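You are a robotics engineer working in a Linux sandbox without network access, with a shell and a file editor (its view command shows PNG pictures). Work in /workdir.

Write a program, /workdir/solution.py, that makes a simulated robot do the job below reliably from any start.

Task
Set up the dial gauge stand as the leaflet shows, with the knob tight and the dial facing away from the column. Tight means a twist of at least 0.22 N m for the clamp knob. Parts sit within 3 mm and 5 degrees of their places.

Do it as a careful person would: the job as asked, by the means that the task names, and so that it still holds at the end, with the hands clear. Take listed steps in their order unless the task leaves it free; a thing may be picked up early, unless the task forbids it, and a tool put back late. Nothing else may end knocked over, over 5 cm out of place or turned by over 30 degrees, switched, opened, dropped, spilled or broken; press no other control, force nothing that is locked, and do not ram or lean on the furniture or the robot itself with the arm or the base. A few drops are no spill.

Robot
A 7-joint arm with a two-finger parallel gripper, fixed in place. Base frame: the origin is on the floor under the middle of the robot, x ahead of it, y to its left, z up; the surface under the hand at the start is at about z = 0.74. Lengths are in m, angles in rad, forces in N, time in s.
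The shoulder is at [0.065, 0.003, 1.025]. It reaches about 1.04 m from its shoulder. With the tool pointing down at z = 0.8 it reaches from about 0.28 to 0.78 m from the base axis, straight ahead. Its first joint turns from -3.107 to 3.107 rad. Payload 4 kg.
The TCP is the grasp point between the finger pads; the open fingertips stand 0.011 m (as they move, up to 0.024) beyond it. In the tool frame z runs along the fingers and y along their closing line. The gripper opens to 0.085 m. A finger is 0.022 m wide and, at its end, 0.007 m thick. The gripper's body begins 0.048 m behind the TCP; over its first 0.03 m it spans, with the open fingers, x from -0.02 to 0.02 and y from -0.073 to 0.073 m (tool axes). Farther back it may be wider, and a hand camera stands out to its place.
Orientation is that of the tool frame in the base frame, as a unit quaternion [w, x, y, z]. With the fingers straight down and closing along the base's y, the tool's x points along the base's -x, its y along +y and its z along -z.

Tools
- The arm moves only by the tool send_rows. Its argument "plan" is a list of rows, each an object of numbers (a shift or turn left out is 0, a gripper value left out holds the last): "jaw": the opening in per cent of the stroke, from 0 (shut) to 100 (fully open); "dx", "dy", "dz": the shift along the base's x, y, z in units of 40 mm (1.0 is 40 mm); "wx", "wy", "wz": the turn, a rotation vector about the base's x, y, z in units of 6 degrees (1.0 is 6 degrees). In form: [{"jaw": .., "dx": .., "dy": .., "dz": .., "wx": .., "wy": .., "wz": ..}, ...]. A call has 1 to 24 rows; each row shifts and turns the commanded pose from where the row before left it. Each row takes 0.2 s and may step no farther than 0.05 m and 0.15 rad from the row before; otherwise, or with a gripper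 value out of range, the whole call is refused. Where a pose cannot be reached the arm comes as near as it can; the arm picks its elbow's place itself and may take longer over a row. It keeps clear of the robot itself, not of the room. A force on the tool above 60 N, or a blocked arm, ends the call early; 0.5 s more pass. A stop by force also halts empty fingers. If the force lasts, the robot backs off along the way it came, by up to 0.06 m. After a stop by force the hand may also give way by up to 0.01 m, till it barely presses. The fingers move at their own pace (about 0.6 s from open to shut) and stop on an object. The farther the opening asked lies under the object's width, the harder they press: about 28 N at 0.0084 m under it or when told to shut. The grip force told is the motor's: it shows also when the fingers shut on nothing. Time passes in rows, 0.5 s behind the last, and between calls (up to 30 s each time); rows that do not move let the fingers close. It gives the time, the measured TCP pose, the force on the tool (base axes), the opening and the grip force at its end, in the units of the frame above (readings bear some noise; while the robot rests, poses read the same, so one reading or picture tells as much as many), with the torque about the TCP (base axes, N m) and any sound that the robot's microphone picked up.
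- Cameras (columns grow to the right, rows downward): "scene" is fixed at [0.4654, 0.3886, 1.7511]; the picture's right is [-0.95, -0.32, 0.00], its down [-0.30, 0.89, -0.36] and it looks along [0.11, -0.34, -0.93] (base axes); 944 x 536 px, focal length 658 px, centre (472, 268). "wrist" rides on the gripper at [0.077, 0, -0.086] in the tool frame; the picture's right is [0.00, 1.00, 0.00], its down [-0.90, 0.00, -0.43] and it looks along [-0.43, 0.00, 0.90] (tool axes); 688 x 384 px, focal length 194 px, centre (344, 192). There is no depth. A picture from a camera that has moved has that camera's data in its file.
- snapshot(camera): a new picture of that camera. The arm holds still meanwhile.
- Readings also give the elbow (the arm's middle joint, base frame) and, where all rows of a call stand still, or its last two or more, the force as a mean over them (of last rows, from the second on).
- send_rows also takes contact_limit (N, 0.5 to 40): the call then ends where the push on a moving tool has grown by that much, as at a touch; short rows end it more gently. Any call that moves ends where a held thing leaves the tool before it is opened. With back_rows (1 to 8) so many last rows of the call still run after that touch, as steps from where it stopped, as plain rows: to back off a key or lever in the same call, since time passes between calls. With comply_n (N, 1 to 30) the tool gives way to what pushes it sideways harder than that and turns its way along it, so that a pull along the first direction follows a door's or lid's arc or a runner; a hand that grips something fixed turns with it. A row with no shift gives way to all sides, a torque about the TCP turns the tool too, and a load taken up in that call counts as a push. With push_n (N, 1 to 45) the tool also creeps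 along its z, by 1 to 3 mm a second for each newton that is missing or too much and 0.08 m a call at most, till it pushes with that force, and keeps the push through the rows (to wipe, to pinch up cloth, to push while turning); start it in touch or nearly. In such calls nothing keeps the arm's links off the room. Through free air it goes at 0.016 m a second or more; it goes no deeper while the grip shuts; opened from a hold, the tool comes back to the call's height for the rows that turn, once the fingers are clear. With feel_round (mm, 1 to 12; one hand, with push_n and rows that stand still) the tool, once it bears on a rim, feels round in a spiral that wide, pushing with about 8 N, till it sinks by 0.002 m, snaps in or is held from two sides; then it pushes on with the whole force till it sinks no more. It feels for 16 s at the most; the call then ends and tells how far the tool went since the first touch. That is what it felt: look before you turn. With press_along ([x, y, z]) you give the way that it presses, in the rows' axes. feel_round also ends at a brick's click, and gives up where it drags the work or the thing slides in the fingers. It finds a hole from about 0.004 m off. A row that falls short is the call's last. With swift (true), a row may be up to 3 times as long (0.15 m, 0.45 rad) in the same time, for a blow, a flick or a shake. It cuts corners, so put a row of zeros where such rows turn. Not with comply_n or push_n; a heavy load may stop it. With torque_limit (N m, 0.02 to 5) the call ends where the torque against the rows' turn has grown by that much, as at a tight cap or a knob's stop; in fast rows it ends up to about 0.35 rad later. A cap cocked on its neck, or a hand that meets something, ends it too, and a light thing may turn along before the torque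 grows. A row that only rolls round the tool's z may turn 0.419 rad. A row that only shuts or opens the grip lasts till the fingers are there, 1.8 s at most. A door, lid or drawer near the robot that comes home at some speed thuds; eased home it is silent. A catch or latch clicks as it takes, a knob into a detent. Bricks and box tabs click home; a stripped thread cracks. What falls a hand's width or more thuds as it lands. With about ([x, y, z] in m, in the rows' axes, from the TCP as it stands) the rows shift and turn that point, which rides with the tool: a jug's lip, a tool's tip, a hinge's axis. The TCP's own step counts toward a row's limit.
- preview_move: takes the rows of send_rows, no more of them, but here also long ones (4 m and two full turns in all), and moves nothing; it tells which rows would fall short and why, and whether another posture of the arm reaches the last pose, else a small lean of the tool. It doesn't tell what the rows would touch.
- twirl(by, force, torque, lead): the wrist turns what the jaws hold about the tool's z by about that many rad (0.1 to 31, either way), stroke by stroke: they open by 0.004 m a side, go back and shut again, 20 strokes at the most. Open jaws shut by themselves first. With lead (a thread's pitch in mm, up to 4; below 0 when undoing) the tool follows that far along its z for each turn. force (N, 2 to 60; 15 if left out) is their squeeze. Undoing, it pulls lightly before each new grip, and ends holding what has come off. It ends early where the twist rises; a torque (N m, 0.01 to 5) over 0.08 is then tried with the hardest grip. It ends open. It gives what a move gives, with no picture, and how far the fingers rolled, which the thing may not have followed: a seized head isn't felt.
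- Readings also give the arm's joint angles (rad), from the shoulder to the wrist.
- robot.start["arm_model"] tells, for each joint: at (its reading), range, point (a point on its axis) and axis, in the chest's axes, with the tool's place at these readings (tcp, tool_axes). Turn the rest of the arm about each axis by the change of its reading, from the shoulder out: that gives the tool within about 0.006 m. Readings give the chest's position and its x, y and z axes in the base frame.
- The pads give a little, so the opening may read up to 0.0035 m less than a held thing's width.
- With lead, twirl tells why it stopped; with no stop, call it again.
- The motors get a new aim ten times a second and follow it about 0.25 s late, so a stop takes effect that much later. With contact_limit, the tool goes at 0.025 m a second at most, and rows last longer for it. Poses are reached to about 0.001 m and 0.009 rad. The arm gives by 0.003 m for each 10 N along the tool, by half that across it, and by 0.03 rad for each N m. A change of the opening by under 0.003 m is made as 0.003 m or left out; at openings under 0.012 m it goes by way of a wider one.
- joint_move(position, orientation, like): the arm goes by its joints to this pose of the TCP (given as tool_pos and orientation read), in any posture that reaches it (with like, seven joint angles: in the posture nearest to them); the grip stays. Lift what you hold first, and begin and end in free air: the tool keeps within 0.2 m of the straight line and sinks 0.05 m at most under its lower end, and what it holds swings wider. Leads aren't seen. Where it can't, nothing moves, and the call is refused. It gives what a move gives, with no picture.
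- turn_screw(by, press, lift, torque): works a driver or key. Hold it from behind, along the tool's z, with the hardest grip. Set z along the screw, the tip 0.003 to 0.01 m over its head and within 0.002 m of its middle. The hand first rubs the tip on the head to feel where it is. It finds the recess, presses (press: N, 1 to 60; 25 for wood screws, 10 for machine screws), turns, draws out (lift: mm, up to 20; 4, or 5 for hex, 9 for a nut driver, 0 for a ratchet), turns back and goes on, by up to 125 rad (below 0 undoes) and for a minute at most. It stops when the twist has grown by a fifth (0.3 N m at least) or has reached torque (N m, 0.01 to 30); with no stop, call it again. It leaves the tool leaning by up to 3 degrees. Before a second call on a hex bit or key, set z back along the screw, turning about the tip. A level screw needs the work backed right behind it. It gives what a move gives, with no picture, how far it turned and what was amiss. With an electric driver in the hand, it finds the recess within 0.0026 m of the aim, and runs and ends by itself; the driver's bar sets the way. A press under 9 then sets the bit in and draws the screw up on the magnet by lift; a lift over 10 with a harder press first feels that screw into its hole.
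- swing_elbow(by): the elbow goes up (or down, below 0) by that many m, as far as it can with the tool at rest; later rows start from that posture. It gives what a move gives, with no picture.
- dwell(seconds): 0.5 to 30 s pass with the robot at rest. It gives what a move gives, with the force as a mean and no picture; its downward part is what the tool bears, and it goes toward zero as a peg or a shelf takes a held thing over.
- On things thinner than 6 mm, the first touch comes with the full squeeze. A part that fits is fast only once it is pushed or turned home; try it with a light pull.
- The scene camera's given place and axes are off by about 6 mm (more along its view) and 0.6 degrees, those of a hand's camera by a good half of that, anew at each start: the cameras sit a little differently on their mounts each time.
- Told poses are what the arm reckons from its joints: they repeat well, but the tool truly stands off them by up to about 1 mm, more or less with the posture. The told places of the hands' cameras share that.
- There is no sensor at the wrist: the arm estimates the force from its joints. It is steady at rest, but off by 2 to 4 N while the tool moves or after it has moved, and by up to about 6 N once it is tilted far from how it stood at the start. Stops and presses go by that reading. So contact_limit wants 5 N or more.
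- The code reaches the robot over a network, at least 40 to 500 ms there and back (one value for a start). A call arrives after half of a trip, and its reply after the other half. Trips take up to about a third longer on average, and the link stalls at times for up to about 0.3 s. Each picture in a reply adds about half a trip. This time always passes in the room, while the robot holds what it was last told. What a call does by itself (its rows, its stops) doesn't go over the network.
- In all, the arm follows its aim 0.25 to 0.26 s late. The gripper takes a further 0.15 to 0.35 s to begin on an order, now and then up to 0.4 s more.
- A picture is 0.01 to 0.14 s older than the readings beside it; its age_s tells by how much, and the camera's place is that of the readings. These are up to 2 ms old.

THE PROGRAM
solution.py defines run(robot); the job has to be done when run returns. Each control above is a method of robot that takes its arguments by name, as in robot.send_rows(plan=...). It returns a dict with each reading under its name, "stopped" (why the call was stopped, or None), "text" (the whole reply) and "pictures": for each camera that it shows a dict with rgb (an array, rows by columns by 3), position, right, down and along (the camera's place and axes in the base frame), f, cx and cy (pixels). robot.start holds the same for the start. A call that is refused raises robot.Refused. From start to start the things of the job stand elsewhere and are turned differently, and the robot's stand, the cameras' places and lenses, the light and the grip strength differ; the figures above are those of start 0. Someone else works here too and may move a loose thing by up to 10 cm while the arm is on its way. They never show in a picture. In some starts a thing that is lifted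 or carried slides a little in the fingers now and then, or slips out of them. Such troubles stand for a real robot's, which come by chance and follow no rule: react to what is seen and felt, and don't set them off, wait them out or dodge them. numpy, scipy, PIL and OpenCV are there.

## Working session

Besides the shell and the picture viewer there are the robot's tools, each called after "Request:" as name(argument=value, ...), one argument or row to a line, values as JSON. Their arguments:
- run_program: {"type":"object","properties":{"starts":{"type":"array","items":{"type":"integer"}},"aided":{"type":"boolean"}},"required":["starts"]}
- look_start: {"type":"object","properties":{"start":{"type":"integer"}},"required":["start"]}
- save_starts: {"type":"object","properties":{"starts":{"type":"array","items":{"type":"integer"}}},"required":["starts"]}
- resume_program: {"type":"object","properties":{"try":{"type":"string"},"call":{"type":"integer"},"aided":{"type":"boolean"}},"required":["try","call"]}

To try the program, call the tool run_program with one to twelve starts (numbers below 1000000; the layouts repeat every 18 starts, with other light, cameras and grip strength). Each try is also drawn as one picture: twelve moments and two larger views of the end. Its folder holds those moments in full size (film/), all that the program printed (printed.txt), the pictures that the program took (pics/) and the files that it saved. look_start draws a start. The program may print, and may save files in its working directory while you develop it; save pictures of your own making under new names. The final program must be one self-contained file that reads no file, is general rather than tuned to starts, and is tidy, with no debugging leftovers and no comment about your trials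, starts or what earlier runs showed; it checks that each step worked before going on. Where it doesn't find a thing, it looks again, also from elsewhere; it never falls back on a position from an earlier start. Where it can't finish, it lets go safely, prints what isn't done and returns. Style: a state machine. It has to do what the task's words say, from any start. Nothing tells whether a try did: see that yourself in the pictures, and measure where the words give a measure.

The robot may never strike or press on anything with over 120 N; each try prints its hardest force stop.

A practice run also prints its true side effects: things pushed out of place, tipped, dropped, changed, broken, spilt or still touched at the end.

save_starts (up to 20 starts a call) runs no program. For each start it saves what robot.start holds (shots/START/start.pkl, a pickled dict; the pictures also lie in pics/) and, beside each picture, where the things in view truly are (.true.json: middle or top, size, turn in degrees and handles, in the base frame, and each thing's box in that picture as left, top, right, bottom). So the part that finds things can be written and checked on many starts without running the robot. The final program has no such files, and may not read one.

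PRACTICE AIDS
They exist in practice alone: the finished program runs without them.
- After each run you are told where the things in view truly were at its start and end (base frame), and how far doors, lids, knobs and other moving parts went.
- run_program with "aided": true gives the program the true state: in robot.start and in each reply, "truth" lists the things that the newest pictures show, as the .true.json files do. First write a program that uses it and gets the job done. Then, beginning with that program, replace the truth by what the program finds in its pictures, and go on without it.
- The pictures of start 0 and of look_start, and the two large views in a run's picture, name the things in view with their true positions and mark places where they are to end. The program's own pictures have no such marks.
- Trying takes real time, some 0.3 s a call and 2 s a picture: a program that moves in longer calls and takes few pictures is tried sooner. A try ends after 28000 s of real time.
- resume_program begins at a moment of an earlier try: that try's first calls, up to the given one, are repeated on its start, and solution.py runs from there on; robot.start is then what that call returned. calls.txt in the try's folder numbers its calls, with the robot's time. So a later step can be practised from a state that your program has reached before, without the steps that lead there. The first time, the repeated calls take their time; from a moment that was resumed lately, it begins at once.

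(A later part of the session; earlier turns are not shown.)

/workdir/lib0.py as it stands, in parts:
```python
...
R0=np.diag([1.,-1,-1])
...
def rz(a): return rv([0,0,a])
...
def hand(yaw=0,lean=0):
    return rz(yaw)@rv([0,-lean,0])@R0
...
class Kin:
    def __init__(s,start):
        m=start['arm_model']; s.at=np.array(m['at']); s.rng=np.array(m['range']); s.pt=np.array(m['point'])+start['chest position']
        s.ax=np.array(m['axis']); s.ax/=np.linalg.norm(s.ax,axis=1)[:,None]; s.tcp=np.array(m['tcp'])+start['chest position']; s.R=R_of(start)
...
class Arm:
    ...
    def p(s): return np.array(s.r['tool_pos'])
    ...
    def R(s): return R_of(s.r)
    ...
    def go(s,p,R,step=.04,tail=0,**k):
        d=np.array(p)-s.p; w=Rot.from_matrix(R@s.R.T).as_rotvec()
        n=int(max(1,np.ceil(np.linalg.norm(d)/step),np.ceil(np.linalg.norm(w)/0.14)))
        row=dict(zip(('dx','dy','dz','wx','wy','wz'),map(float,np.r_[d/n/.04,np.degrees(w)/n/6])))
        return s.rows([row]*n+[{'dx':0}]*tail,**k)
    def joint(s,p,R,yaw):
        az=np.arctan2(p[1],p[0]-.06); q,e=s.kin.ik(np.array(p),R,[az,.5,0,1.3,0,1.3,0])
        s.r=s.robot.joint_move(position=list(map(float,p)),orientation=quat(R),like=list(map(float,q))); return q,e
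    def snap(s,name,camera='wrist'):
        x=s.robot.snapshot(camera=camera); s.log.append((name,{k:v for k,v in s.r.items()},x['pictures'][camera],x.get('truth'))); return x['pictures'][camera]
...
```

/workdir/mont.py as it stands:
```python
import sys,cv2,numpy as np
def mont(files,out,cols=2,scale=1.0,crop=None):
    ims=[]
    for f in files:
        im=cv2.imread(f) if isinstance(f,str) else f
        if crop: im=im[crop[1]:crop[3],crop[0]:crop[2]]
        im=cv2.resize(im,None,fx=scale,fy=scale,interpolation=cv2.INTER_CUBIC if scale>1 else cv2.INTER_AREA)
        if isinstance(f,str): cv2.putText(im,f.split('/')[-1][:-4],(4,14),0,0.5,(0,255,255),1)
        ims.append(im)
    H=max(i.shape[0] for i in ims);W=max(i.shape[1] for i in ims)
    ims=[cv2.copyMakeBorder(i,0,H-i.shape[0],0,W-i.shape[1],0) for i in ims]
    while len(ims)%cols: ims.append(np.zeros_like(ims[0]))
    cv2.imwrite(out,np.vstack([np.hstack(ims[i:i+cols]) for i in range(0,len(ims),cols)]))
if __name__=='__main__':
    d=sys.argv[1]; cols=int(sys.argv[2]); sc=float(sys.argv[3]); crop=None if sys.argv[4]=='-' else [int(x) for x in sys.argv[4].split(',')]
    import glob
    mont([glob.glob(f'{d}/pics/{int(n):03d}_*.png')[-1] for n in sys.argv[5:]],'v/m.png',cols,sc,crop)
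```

View /workdir/v/m.png

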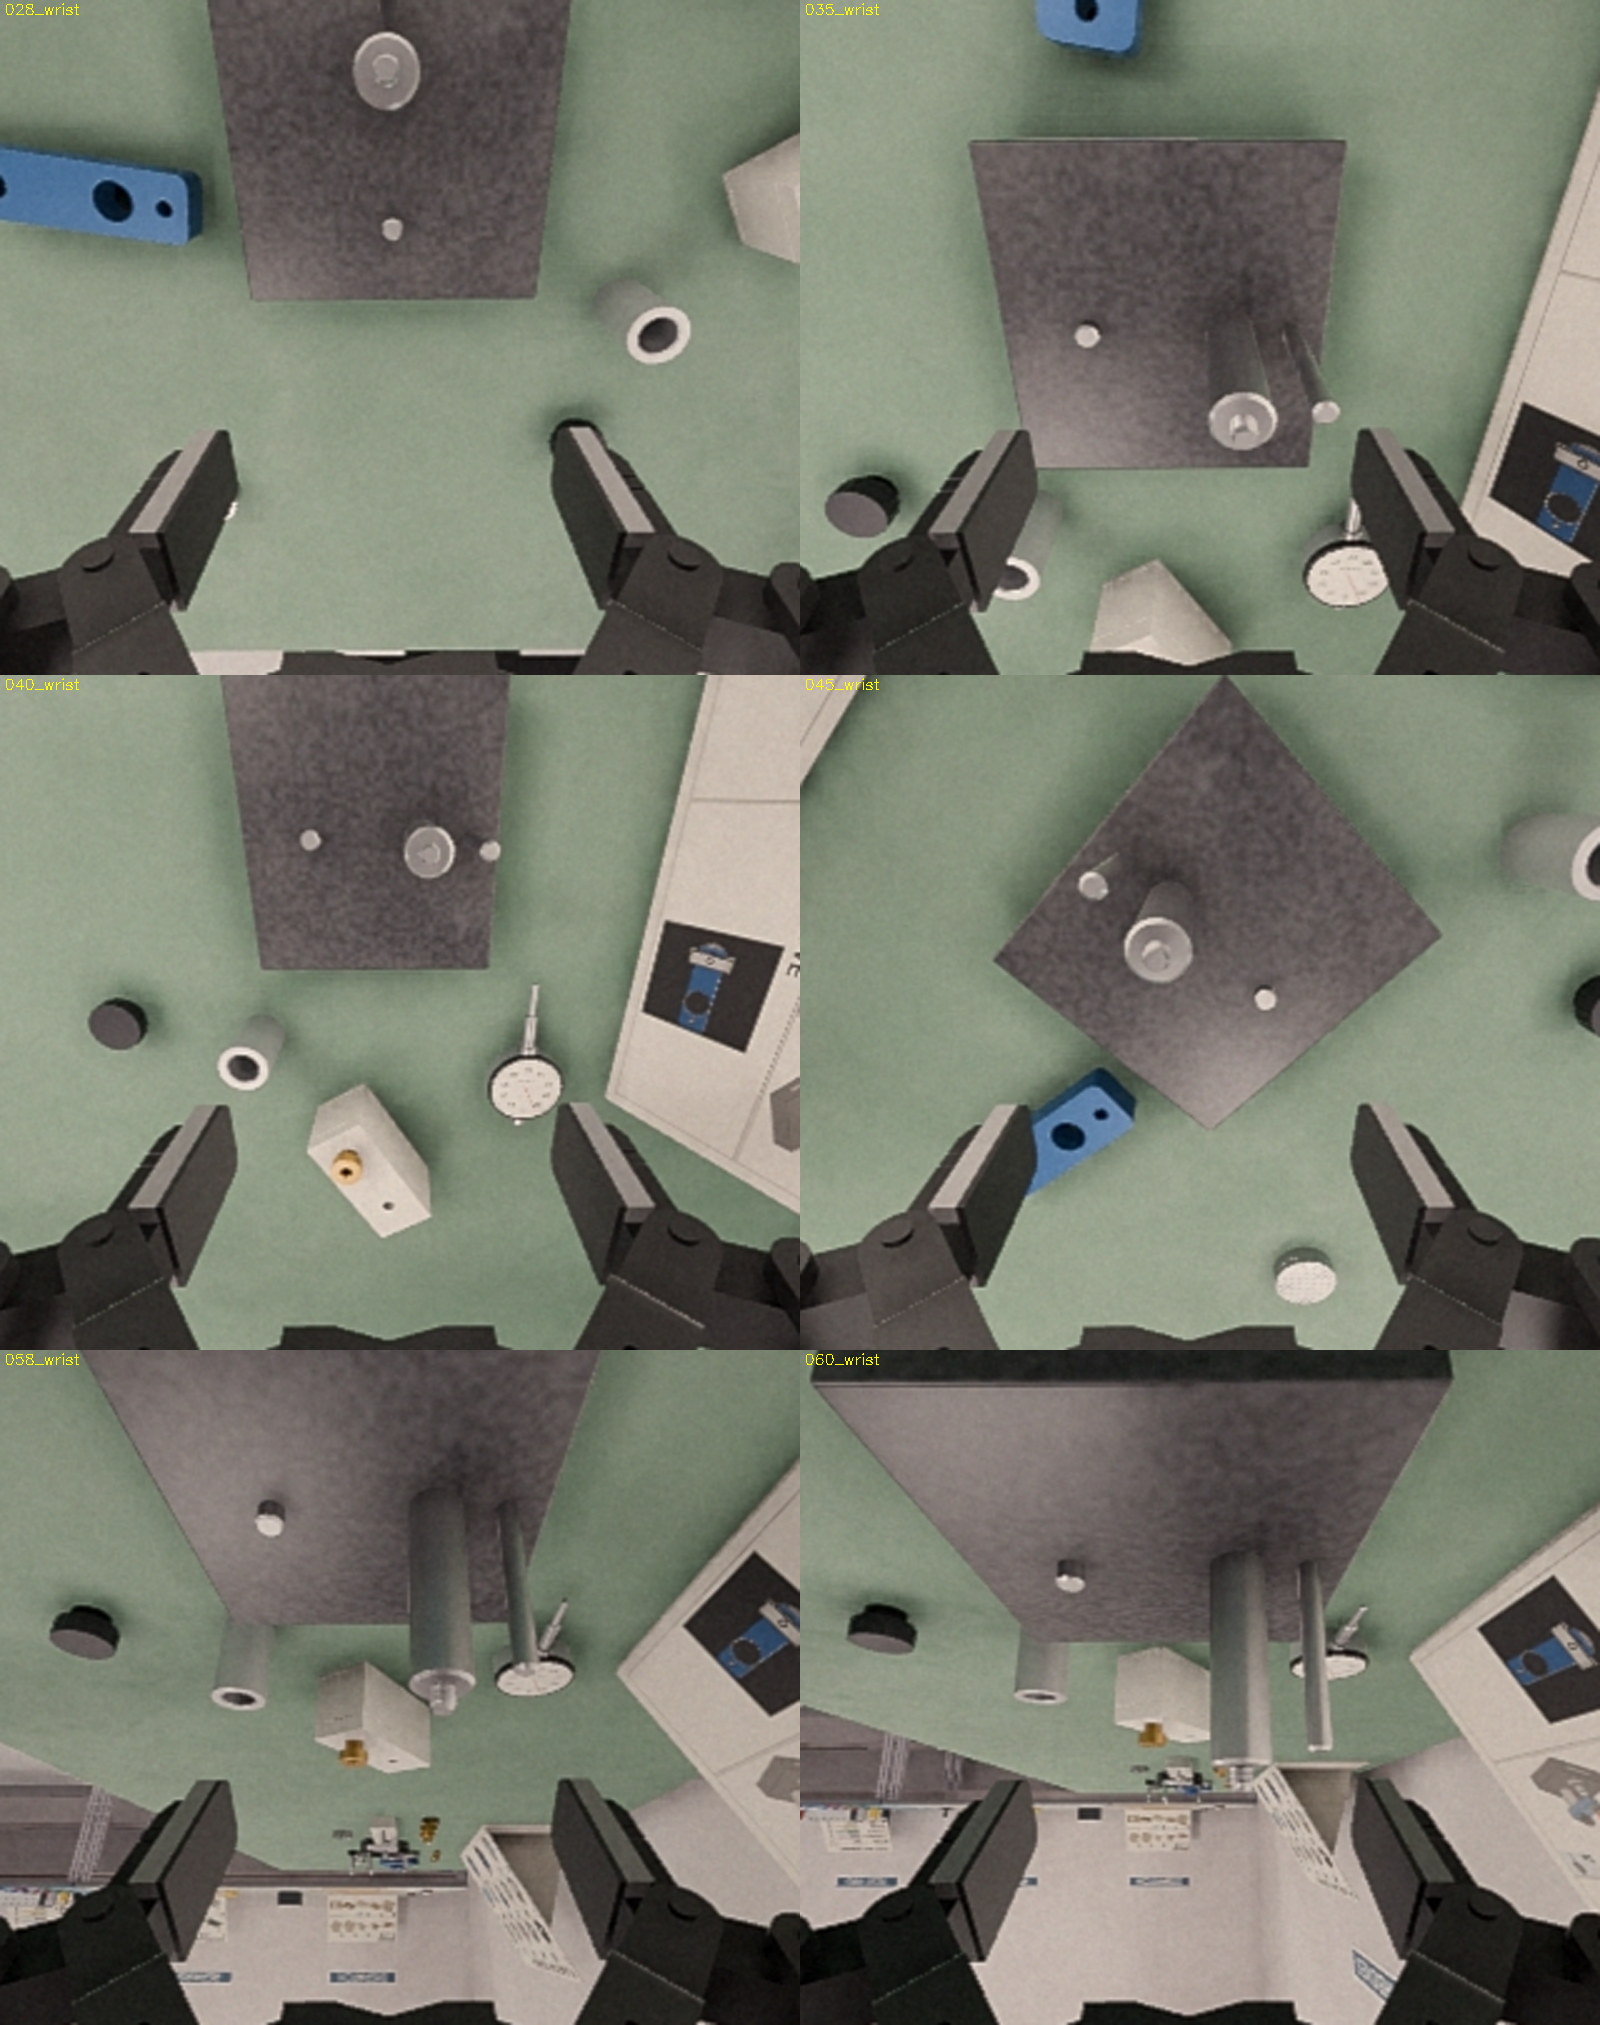

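View /workdir/runs/005_start0/pics/061_scene.png

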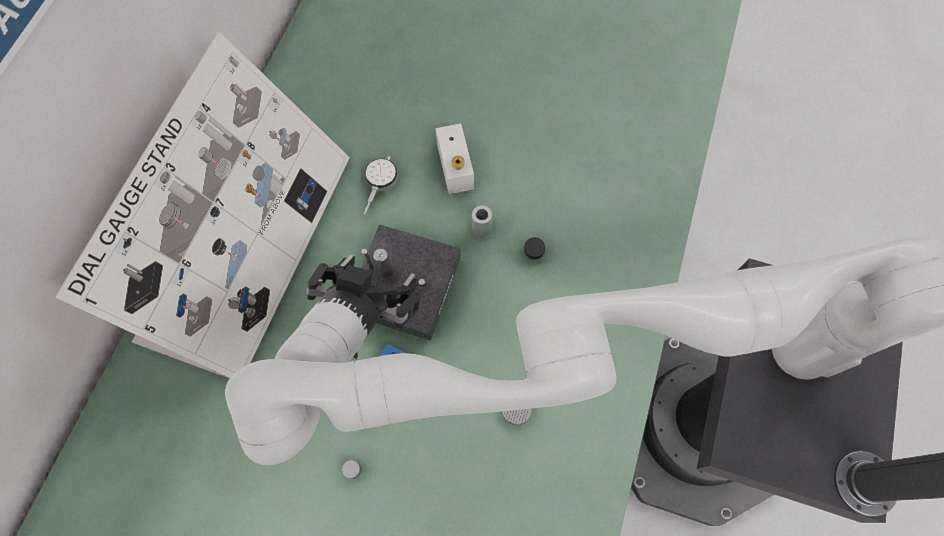

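```bash
cd /workdir; cat > vis0.py <<'E'
import numpy as np, cv2, pickle
from lib0 import rv,rz
class View:
    def __init__(s,pic):
        s.rgb=pic['rgb']; s.img=cv2.GaussianBlur(pic['rgb'].astype(np.float32),(0,0),.6)
        M=np.array([pic['right'],pic['down'],pic['along']],float).T; u,_,vt=np.linalg.svd(M); s.R0=u@vt; s.p0=np.array(pic['position'],float)
        s.f0=pic['f']; s.c=np.array([pic['cx'],pic['cy']])-.5; s.set(np.zeros(8))
    def set(s,m):
        s.p=s.p0+s.R0@m[:3]; s.R=s.R0@cv2.Rodrigues(np.array(m[3:6]))[0]; s.f=s.f0*(1+m[6]); s.k=m[7]
    def px(s,P):
        q=(P-s.p)@s.R; u=q[...,:2]/q[...,2:]; return s.c+s.f*u*(1+s.k*(u*u).sum(-1,keepdims=True))
    def hit(s,uv,z):
        d=np.concatenate([(np.asarray(uv,float)-s.c)/s.f,np.ones(np.shape(uv)[:-1]+(1,))],-1)@s.R.T
        return s.p+d*((z-s.p[2])/d[...,2:])
    def at(s,uv,img=None):
        uv=uv.astype(np.float32); return cv2.remap(s.img if img is None else img,uv[...,0],uv[...,1],cv2.INTER_CUBIC,borderMode=cv2.BORDER_REPLICATE)
def circle(c,r,n=40,a0=0,a1=2*np.pi):
    a=a0+(a1-a0)*(np.arange(n)+.5)/n; e=np.c_[np.cos(a),np.sin(a),0*a]; return np.asarray(c)+r*e,np.c_[-e[:,1],e[:,0],0*a]
def seg(a,b,n=20):
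    a=np.asarray(a);b=np.asarray(b); return a+(b-a)*((np.arange(n)+.5)/n)[:,None],np.tile((b-a)/np.linalg.norm(b-a),(n,1))
def edges(v,P,T,W):
    uv=v.px(P); t=v.px(P+1e-4*T)-uv; t/=np.linalg.norm(t,axis=1)[:,None]; n=np.c_[-t[:,1],t[:,0]]
    o=np.arange(-W-1,W+1.01,.25)
    pr=sum(v.at(uv[:,None]+o[None,:,None]*n[:,None]+k*t[:,None]) for k in(-1,0,1))/3
    g=np.linalg.norm(pr[:,4:]-pr[:,:-4],axis=2); o=o[2:-2]
    pk=(g[:,1:-1]>=g[:,:-2])&(g[:,1:-1]>g[:,2:]); sc=g[:,1:-1]*pk*np.exp(-.5*(o[1:-1]/W)**2)
    i=sc.argmax(1)+1; k=np.arange(len(P)); a,b,c=g[k,i-1],g[k,i],g[k,i+1]
    d=o[i]+.25*.5*(a-c)/np.minimum(a-2*b+c,-1e-6)
    ok=(sc.max(1)>4)&(uv[:,0]>3)&(uv[:,0]<v.img.shape[1]-4)&(uv[:,1]>3)&(uv[:,1]<v.img.shape[0]-4)
    return uv+d[:,None]*n,n,ok*np.minimum(1,b/15)
def fit(views,model,x0,sig,Ws=(5,3,2,1.5,1.5)):
    x=np.array(x0,float); x0=x.copy(); sig=np.array(sig,float); free=np.where(sig>0)[0]
    for W in Ws:
        E=[edges(v,*model(x,v),W) for v in views]
        def res(x): return np.concatenate([((v.px(model(x,v)[0])-e[0])*e[1]).sum(1) for v,e in zip(views,E)])
        w0=np.concatenate([e[2] for e in E])
        r=res(x); J=np.array([(res(x+np.eye(len(x))[j]*1e-5)-r)/1e-5 for j in free]).T; d=np.zeros(len(free))
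        for it in range(8):
            rr=r+J@d; w=w0/(1+(rr/(.2*W))**2)**2/.3**2
            H=J.T@(J*w[:,None])+np.diag(sig[free]**-2.); d=-np.linalg.solve(H,J.T@(w*r)+(x-x0)[free]/sig[free]**2)
        x[free]+=d
    rr=res(x); sd=np.zeros(len(x)); sd[free]=np.sqrt(np.diag(np.linalg.inv(H)))
    return x,sd,rr,w0,E
def draw(v,P,E=None,k=5,pad=12):
    uv=v.px(P); a=np.maximum(uv.min(0)-pad,0).astype(int); b=np.minimum(uv.max(0)+pad,v.rgb.shape[1::-1]).astype(int)
    im=cv2.resize(v.rgb[a[1]:b[1],a[0]:b[0],::-1],None,fx=k,fy=k,interpolation=cv2.INTER_CUBIC)
    for q in (uv-a+.5)*k-.5: cv2.circle(im,tuple(int(round(t)) for t in q),1,(0,0,255),-1)
    return im
E
cat > geo1.py <<'E'
from vis0 import *
from mont import mont
np.set_printoptions(precision=5,suppress=True,linewidth=160)
L=pickle.load(open('runs/005_start0/log.pkl','rb'))
V=[View(l[2]) for l in L[:13]]
v=V[4]
for nm,uv,z in [('stub',(184+287/2.5,50+335/2.5),.778),('col',(184+443/2.5,50+421/2.5),.852),('pin',(184+526/2.5,50+411/2.5),.848),('c',(184+171/2.5,50+142/2.5),.77),('c',(184+509/2.5,50+466/2.5),.77)]:
    print(nm,v.hit(np.array(uv)-.5,z))
def tri(obs):
    A=0;b=0
    for v,uv in obs:
        d=v.hit(np.array(uv)-.5,0)-v.p; d/=np.linalg.norm(d); M=np.eye(3)-np.outer(d,d); A=A+M;b=b+M@v.p
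    return np.linalg.solve(A,b)
c=lambda x,y:(184+x/2.5,50+y/2.5)
print(tri([(V[2],c(392,228)),(V[4],c(287,335)),(V[7],c(310,165)),(V[9],c(465,324))]))
print(tri([(V[2],c(387,71)),(V[4],c(443,421)),(V[7],c(430,177)),(V[9],c(358,273))]))
print(tri([(V[4],c(526,411)),(V[7],c(490,176)),(V[9],c(293,210))]))
E
python3 geo1.py
```

```text
stub [0.64626 0.04839 0.778  ]
col [0.71333 0.04953 0.852  ]
pin [0.74122 0.05096 0.848  ]
c [0.60522 0.13055 0.77   ]
c [ 0.7593  -0.03339  0.77   ]
[0.66813 0.08669 0.84841]
[0.71119 0.08637 0.89593]
[0.73107 0.08428 0.89243]
```

```bash
cd /workdir; sed -i 's/V\[4\]/V[5]/g' geo1.py; python3 geo1.py
```

```text
stub [0.65216 0.08719 0.778  ]
col [0.71163 0.09214 0.852  ]
pin [0.73585 0.09288 0.848  ]
c [0.61479 0.16168 0.77   ]
c [0.75507 0.01191 0.77   ]
[0.6548  0.09127 0.78889]
[0.71221 0.09098 0.85089]
[0.73749 0.09051 0.84628]
```

```bash
cd /workdir; cat > geo2.py <<'E'
from vis0 import *
from mont import mont
import sys
np.set_printoptions(precision=5,suppress=True,linewidth=160)
L=pickle.load(open('runs/005_start0/log.pkl','rb'))
V=[View(l[2]) for l in L[:13]]
names='cx cy cz rx ry rz f k X Y Z yaw hx hy sx sz sr cx cz cr px pz pr'.split()
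def model(x,v,posts=True):
    v.set(x[:8]); X,Y,Z,yaw,hx,hy,sx,sz,sr,cx,cz,cr,px,pz,pr=x[8:]
    C=[seg([-hx,-hy,0],[hx,-hy,0],50),seg([hx,-hy,0],[hx,hy,0],50),seg([hx,hy,0],[-hx,hy,0],50),seg([-hx,hy,0],[-hx,-hy,0],50)]
    if posts: C+=[circle([sx,0,sz],sr,16),circle([cx,0,cz],cr,36),circle([px,0,pz],pr,16)]
    P=np.vstack([c[0] for c in C]);T=np.vstack([c[1] for c in C]); R=rz(yaw)
    return P@R.T+[X,Y,Z],T@R.T
x0=np.r_[np.zeros(8),.685,.09,.775,0,.07,.075,-.03,.01,.005,.027,.075,.01,.052,.072,.004]
sig=np.r_[[.004]*3,[.01]*3,0,0,.01,.01,.01,.05,.003,.003,[0]*9]
x,sd,r,w,E=fit(V,lambda x,v:model(x,v,False),x0,sig,(8,8,6,5,4,3,2,1.5,1.5))
print(dict(zip(names,np.round(x,5).tolist())),np.median(np.abs(r[w>0])))
sig[14:]=.003
x,sd,r,w,E=fit(V,model,x,sig,(4,3,3,2,2,1.5,1.5))
for a in zip(names,x,sd): print('%s %.5f %.5f'%a,end=' | ')
print(np.median(np.abs(r[w>0])))
mont([draw(V[i],model(x,V[i])[0],k=4) for i in (1,5,6,9)],'v/m.png',2)
sig[6:8]=.02
x2,sd,r,w,E=fit(V,model,x,sig,(2,1.5,1.5))
for a in zip(names,x2,sd): print('%s %.5f %.5f'%a,end=' | ')
print(np.median(np.abs(r[w>0])))
for v in V:
    s=np.zeros(len(x)); s[8:12]=[.01,.01,0,.05]; y,sd,r,w,E=fit([v],model,x,s,(2,1.5,1.5)); print((y-x)[8:12]*1000,np.median(np.abs(r[w>0])))
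E
python3 geo2.py
```

```text
{'cx': 0.027, 'cy': -0.00123, 'cz': 0.075, 'rx': 0.00211, 'ry': -0.00376, 'rz': 0.00458, 'f': 0.0, 'k': 0.0, 'X': 0.68576, 'Y': 0.09094, 'Z': 0.77549, 'yaw': -0.00185, 'hx': 0.06965, 'hy': 0.07522, 'sx': -0.03, 'sz': 0.01, 'sr': 0.005, 'cr': 0.01, 'px': 0.052, 'pz': 0.072, 'pr': 0.004} 0.19871579164505826
cx 0.00187 0.00006 | cy -0.00036 0.00083 | cz -0.00574 0.00174 | rx 0.00367 0.00034 | ry -0.00142 0.00036 | rz 0.00427 0.00038 | f 0.00000 0.00000 | k 0.00000 0.00000 | X 0.68577 0.00002 | Y 0.09086 0.00001 | Z 0.77679 0.00193 | yaw -0.00106 0.00049 | hx 0.06951 0.00003 | hy 0.07509 0.00003 | sx -0.03140 0.00006 | sz 0.00765 0.00019 | sr 0.00487 0.00003 | cx 0.02824 0.00003 | cz 0.07333 0.00011 | cr 0.01012 0.00002 | px 0.05424 0.00006 | pz 0.06818 0.00015 | pr 0.00408 0.00003 | 0.20218527801860495
cx 0.00182 0.00006 | cy 0.00038 0.00083 | cz -0.00710 0.00175 | rx 0.00521 0.00054 | ry -0.00111 0.00034 | rz 0.00394 0.00036 | f 0.00099 0.00131 | k 0.00607 0.00086 | X 0.68580 0.00002 | Y 0.09086 0.00001 | Z 0.77780 0.00194 | yaw -0.00069 0.00047 | hx 0.06947 0.00003 | hy 0.07506 0.00003 | sx -0.03144 0.00006 | sz 0.00753 0.00020 | sr 0.00485 0.00003 | cx 0.02822 0.00003 | cz 0.07349 0.00015 | cr 0.01013 0.00002 | px 0.05422 0.00006 | pz 0.06826 0.00017 | pr 0.00409 0.00002 | 0.19931019539209144
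[-0.16627  0.18812  0.       2.82527] 0.12680038433823082
[ 0.01615  0.04322  0.      -1.0278 ] 0.1675197882321165
[ 0.09935 -0.011    0.      -2.04431] 0.13773834598990722
[-0.0104  -0.1736   0.       3.34174] 0.15404099575884359
[-0.13388 -0.18104  0.      -1.07333] 0.20344381491798366
[-0.05551  0.04582  0.      -1.70806] 0.1679016948471238
[ 0.05348 -0.13046  0.       0.86341] 0.16937094234297884
[ 0.27905 -0.1173   0.      -0.50412] 0.1681497607220218
[ 0.16358 -0.11725  0.       2.88637] 0.15174194548419997
[-0.05774  0.21511  0.      -2.6297 ] 0.2711150609566537
[-0.18759  0.31888  0.      -1.91905] 0.1497003237979903
[-0.15981 -0.04648  0.       0.62588] 0.16036183797745834
[ 0.05211 -0.06212  0.       0.28647] 0.13227767124157674
```

View /workdir/v/m.png

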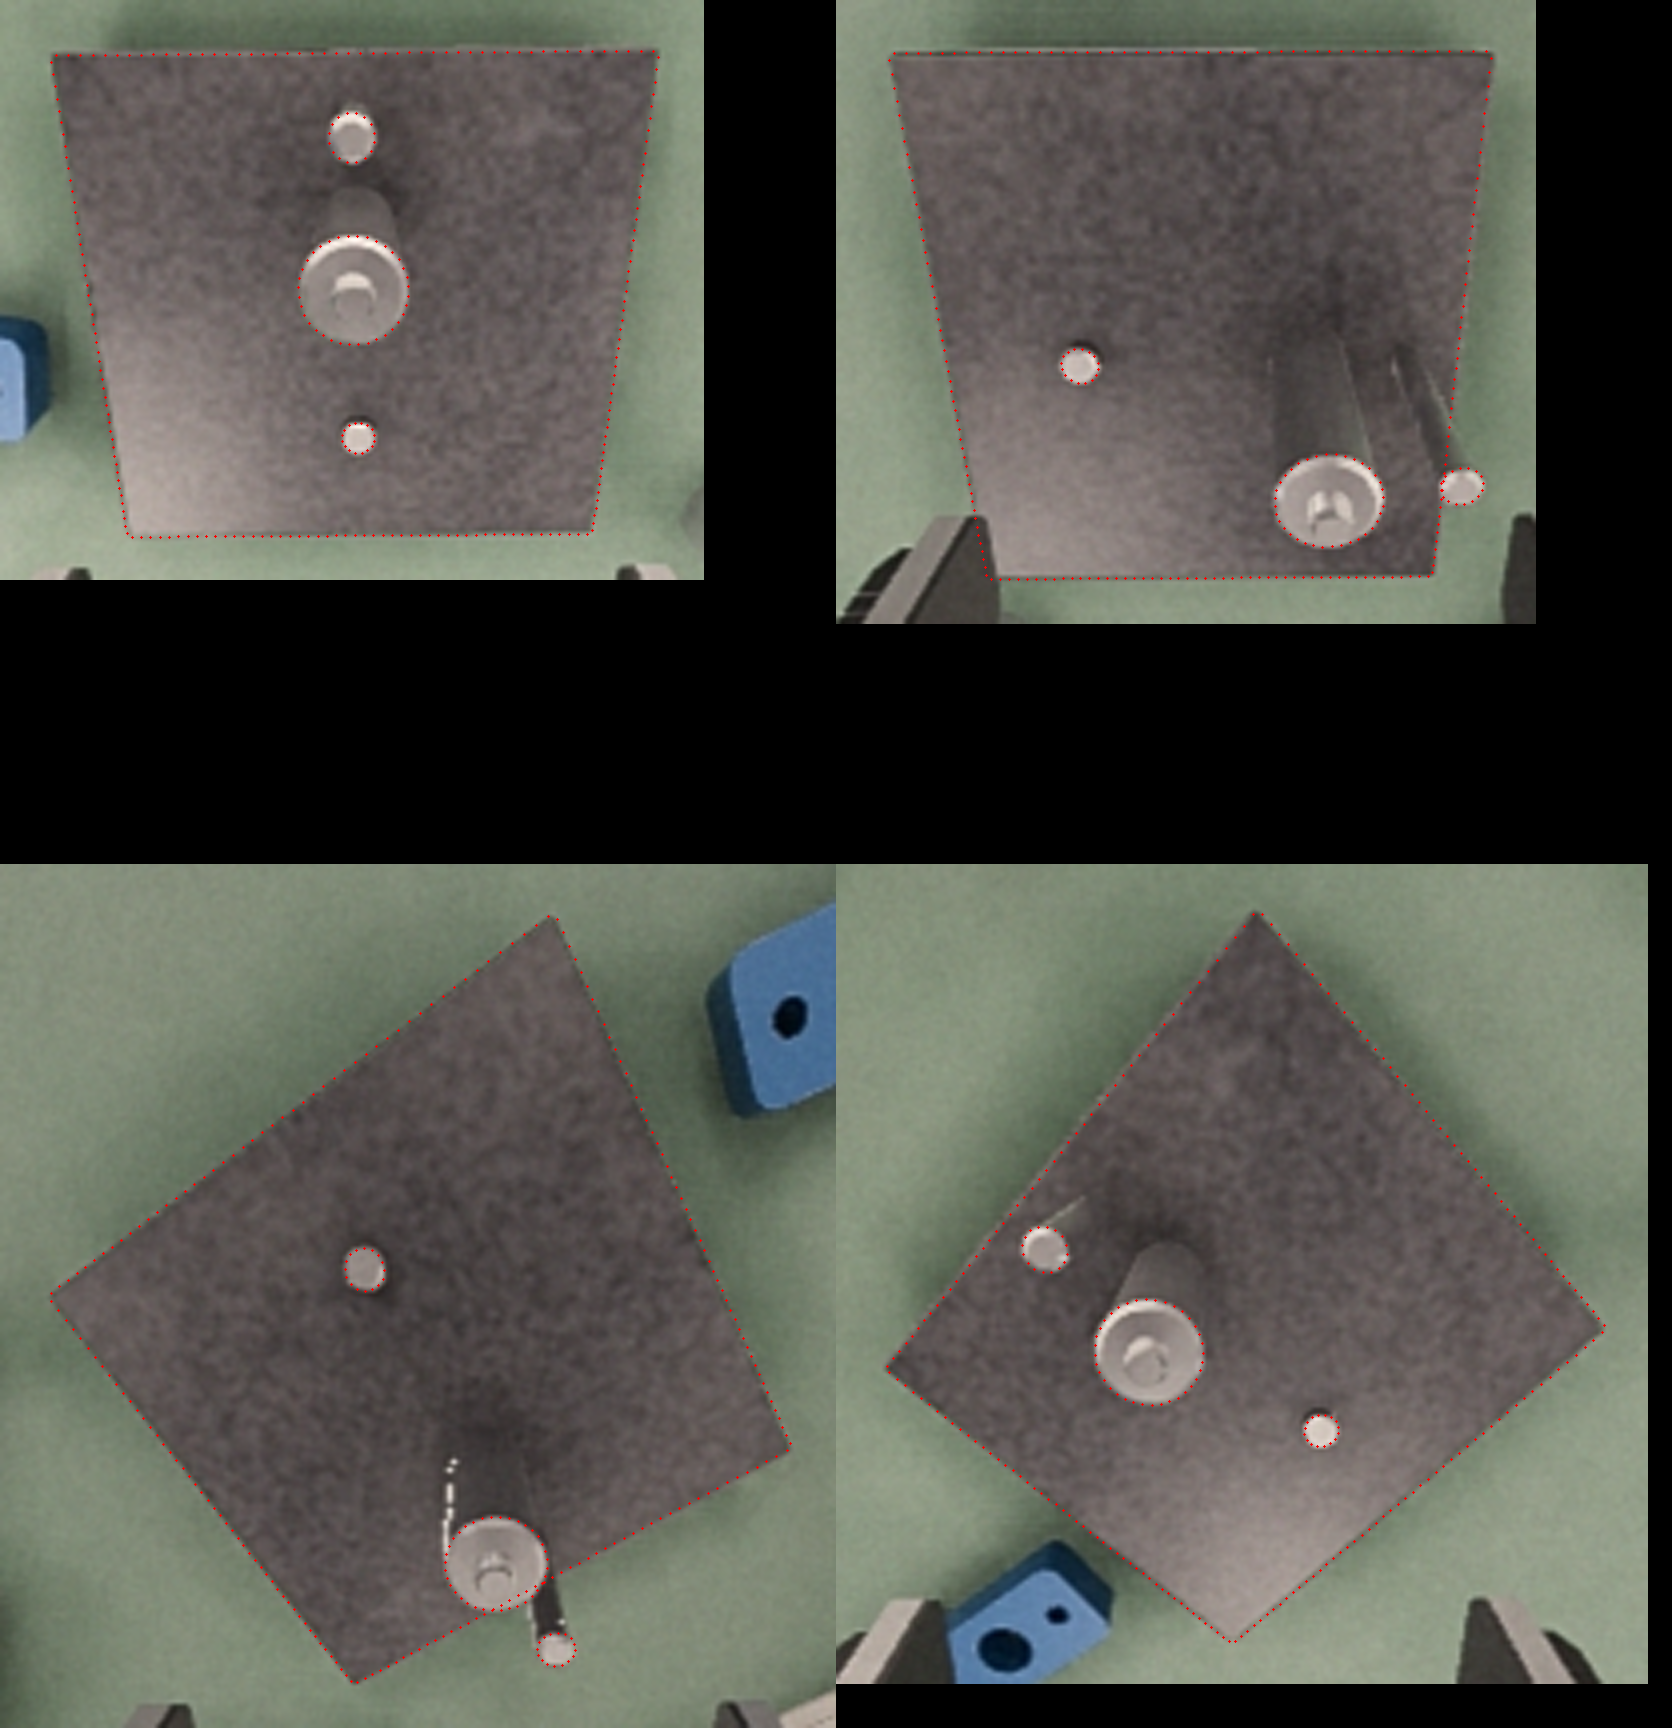

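```bash
cd /workdir; cat > exp.py <<'E'
def run(robot):
    a=Arm(robot); f=open('out.txt','w')
    def P(*x): print(*x,file=f)
    T={t['name']:np.array(t['centre']) for t in robot.start['truth']}
    a.joint([.55,.04,1.0],hand(0),0)
    a.snap('home')
    def view(name,c,yaw,lean,dist,back=.0):
        R=hand(yaw,lean); p=np.array(c)-R[:,2]*dist-R[:,0]*back
        if np.linalg.norm(p[:2]-a.p[:2])>.12:
            a.go(np.r_[a.p[:2],.93],a.R); a.go(np.r_[p[:2],.93],R)
        a.go(p,R); P(name,p,a.r['tool_pos'],a.r['joint angles'],a.r['stopped']); a.snap(name)
    c=[.685,.04,.80]
    for yaw,lean,d in [(0,0,.09),(1.57,0,.09),(1.57,-.5,.10),(1.57,.5,.10),(0,.6,.11),(-1.57,0,.09),(-1.57,-.5,.10)]: view('base',c,yaw,lean,d)
    for n,yaws in [('flanged bush',[(-1.57,0,.03),(0,.5,.03),(-2.8,-.6,.04)]),('dial gauge',[(-2.8,-.7,.07),(-1.57,0,.03),(0,0,.03),(.3,-.7,.07)]),('clamp knob',[(0,0,.07),(-2.8,-.8,.08)]),
                   ('grooved anvil',[(-2.8,-.8,.07),(-1.57,0,.03),(0,0,.03)]),('setting cylinder',[(0,0,.03),(1.57,0,.03),(1.57,-.7,.07)]),('height sleeve',[(1.57,-.7,.07),(1.57,0,.045),(0,0,.045)]),
                   ('gauge bracket',[(0,0,.04),(1.57,0,.04),(1.57,-.5,.07)])]:
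        for yaw,lean,d in yaws: view(n,T[n],yaw,lean,d,.015 if lean==0 else 0)
    pickle.dump(a.log,open('log.pkl','wb'))
E
cat lib0.py exp.py > solution.py
```

```text
(no output)
```

Request:
run_program(
  starts=[1],
  aided=true,
)

```text
start 1: the program ran to its end; ended at 96 s after 68 calls; force stops 0; side effects: none; picture: runs/006_start1/film.png
truly, at the start (base frame, m): grooved anvil middle [0.588, -0.075, 0.747], turned -8.0 degrees; setting cylinder middle [0.533, 0.081, 0.75], turned -95.0 degrees; height sleeve middle [0.628, 0.214, 0.766], turned 84.0 degrees; gauge bracket middle [0.691, 0.269, 0.751], turned 12.0 degrees; flanged bush middle [0.741, -0.157, 0.796], turned -86.0 degrees; dial gauge middle [0.622, -0.164, 0.75], turned -72.0 degrees; clamp knob middle [0.67, -0.098, 0.751], turned -89.0 degrees; granite stand base middle [0.685, 0.04, 0.8], turned -90.0 degrees
truly, at the end (base frame, m): grooved anvil middle [0.588, -0.075, 0.747], turned -8.0 degrees; setting cylinder middle [0.533, 0.081, 0.75], turned -95.0 degrees; height sleeve middle [0.54, 0.196, 0.766], turned 82.0 degrees; gauge bracket middle [0.691, 0.269, 0.751], turned 12.0 degrees; flanged bush middle [0.741, -0.157, 0.796], turned -86.0 degrees; dial gauge middle [0.622, -0.164, 0.75], turned -72.0 degrees; clamp knob middle [0.67, -0.098, 0.751], turned -89.0 degrees; granite stand base middle [0.682, 0.042, 0.8], turned -93.0 degrees; gauge stand leaflet middle [0.919, 0.154, 0.873], turned -79.0 degrees
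```

```bash
cd /workdir; cat runs/006_start1/out.txt | cut -c1-170; ls runs/006_start1/pics | grep png | cut -c1-3 | tr '\n' ' '
```

```text
base [0.685 0.04  0.89 ] [0.6857, 0.0406, 0.8909] [0.077, 0.883, 0.033, 0.983, -0.026, 1.274, -0.042] None
base [0.685 0.04  0.89 ] [0.6847, 0.04, 0.8896] [-0.063, 0.911, -0.309, 0.972, 0.255, 1.293, 1.365] None
base [0.68503818 0.08794254 0.88775826] [0.6846, 0.0884, 0.8874] [0.333, 1.045, -0.079, 0.775, 0.525, 1.532, 1.11] None
base [ 0.68496182 -0.00794254  0.88775826] [0.6848, -0.0079, 0.8871] [-0.45, 1.031, -0.55, 0.93, -0.031, 1.318, 1.714] None
base [0.62288933 0.04       0.89078692] [0.6222, 0.0407, 0.8906] [0.215, 0.49, 0.166, 2.0, -0.531, 0.068, 0.424] None
base [0.685 0.04  0.89 ] [0.684, 0.0389, 0.8899] [0.412, 1.002, 0.925, 1.002, -0.744, 1.438, -1.232] None
base [ 0.68503818 -0.00794254  0.88775826] [0.686, -0.0079, 0.8886] [0.017, 1.033, 0.703, 0.946, -1.026, 1.613, -0.977] None
flanged bush [ 0.74098806 -0.142       0.826     ] [0.7407, -0.1432, 0.8265] [0.002, 1.223, 0.876, 0.62, -0.808, 1.494, -1.107] None
flanged bush [ 0.72661723 -0.157       0.82232748] [0.7265, -0.157, 0.8227] [-0.145, 0.84, 0.267, 1.492, -0.82, 0.463, 0.955] None
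flanged bush [ 0.71971925 -0.16456594  0.82901342] [0.721, -0.166, 0.8299] [-0.094, 0.916, 0.599, 1.491, -1.372, 0.862, -1.422] None
dial gauge [ 0.57951026 -0.17910637  0.80353895] [0.5803, -0.1798, 0.8024] [-0.272, 0.822, 0.539, 1.99, -1.719, 0.929, -0.707] None
dial gauge [ 0.62198806 -0.149       0.78      ] [0.6219, -0.1492, 0.7808] [0.113, 1.009, 0.749, 1.342, -0.716, 1.063, -0.824] None
dial gauge [ 0.607 -0.164  0.78 ] [0.6074, -0.1636, 0.78] [-0.079, 0.918, 0.4, 1.37, -0.393, 0.934, 0.569] None
dial gauge [ 0.66508113 -0.15067345  0.80353895] [0.6464, -0.1542, 0.796] [-0.157, 1.484, 0.367, 0.044, -0.15, 2.047, 0.428] None
clamp knob [ 0.655 -0.098  0.821] [0.6542, -0.0968, 0.8208] [-0.019, 0.909, 0.298, 1.197, -0.267, 1.075, 0.337] None
clamp knob [ 0.61592729 -0.11722446  0.80673654] [0.6168, -0.1186, 0.8062] [-0.414, 0.792, 0.136, 2.037, -1.962, 0.716, -0.463] None
grooved anvil [ 0.54068637 -0.09182141  0.79576947] [0.5405, -0.0924, 0.7957] [-0.414, 0.782, 0.192, 2.295, -2.126, 0.869, -0.188] None
grooved anvil [ 0.58798806 -0.06        0.777     ] [0.5881, -0.0601, 0.7772] [0.202, 0.878, 0.55, 1.55, -0.555, 0.871, -1.021] None
grooved anvil [ 0.573 -0.075  0.777] [0.5718, -0.0746, 0.7761] [-0.065, 0.805, 0.131, 1.593, -0.131, 0.75, 0.257] None
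setting cylinder [0.518 0.081 0.78 ] [0.5179, 0.0823, 0.7808] [0.251, 0.716, 0.115, 1.789, -0.122, 0.639, -0.066] None
setting cylinder [0.53298806 0.066      0.78      ] [0.534, 0.065, 0.779] [-0.065, 0.77, -0.314, 1.73, 0.353, 0.695, 1.133] None
setting cylinder [0.53303591 0.12609522 0.80353895] [0.5325, 0.1252, 0.8039] [0.599, 0.979, 0.005, 1.36, 0.572, 1.299, 0.668] None
height sleeve [0.62803591 0.25909522 0.81953895] [0.6282, 0.2596, 0.8206] [0.682, 1.429, 0.035, 0.223, 0.532, 1.913, 0.972] None
height sleeve [0.62798806 0.199      0.811     ] [0.628, 0.1986, 0.8101] [0.232, 0.929, -0.211, 1.192, 0.192, 1.042, 1.115] None
height sleeve [0.613 0.214 0.811] [0.6124, 0.2147, 0.8113] [0.452, 0.888, 0.168, 1.257, -0.157, 1.004, -0.264] None
gauge bracket [0.676 0.269 0.791] [0.676, 0.2682, 0.7917] [0.468, 1.115, 0.173, 0.815, -0.166, 1.225, -0.333] None
gauge bracket [0.69098806 0.254      0.791     ] [0.6908, 0.2534, 0.7902] [0.337, 1.14, -0.14, 0.771, 0.136, 1.232, 1.131] None
gauge bracket [0.69102672 0.30255978 0.81243078] [0.6886, 0.284, 0.8044] [0.543, 1.45, 0.204, 0.037, 0.07, 1.801, 1.08] None
000 000 003 007 010 012 014 017 019 021 026 029 031 036 039 041 044 046 049 051 053 056 061 063 065 070 073 075 078 080 082 
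```

```bash
cd /workdir; python3 - <<'E'
from mont import mont
import glob
F=sorted(glob.glob('runs/006_start1/film/*.png')); print(F)
import cv2; print(cv2.imread(F[0]).shape)
mont(F,'v/m.png',3,0.6)
E
```

```text
['runs/006_start1/film/00_0s.png', 'runs/006_start1/film/01_8s.png', 'runs/006_start1/film/02_23s.png', 'runs/006_start1/film/03_29s.png', 'runs/006_start1/film/04_35s.png', 'runs/006_start1/film/05_47s.png', 'runs/006_start1/film/06_52s.png', 'runs/006_start1/film/07_67s.png', 'runs/006_start1/film/08_73s.png', 'runs/006_start1/film/09_80s.png', 'runs/006_start1/film/10_91s.png', 'runs/006_start1/film/11_96s.png']
(400, 640, 3)
```

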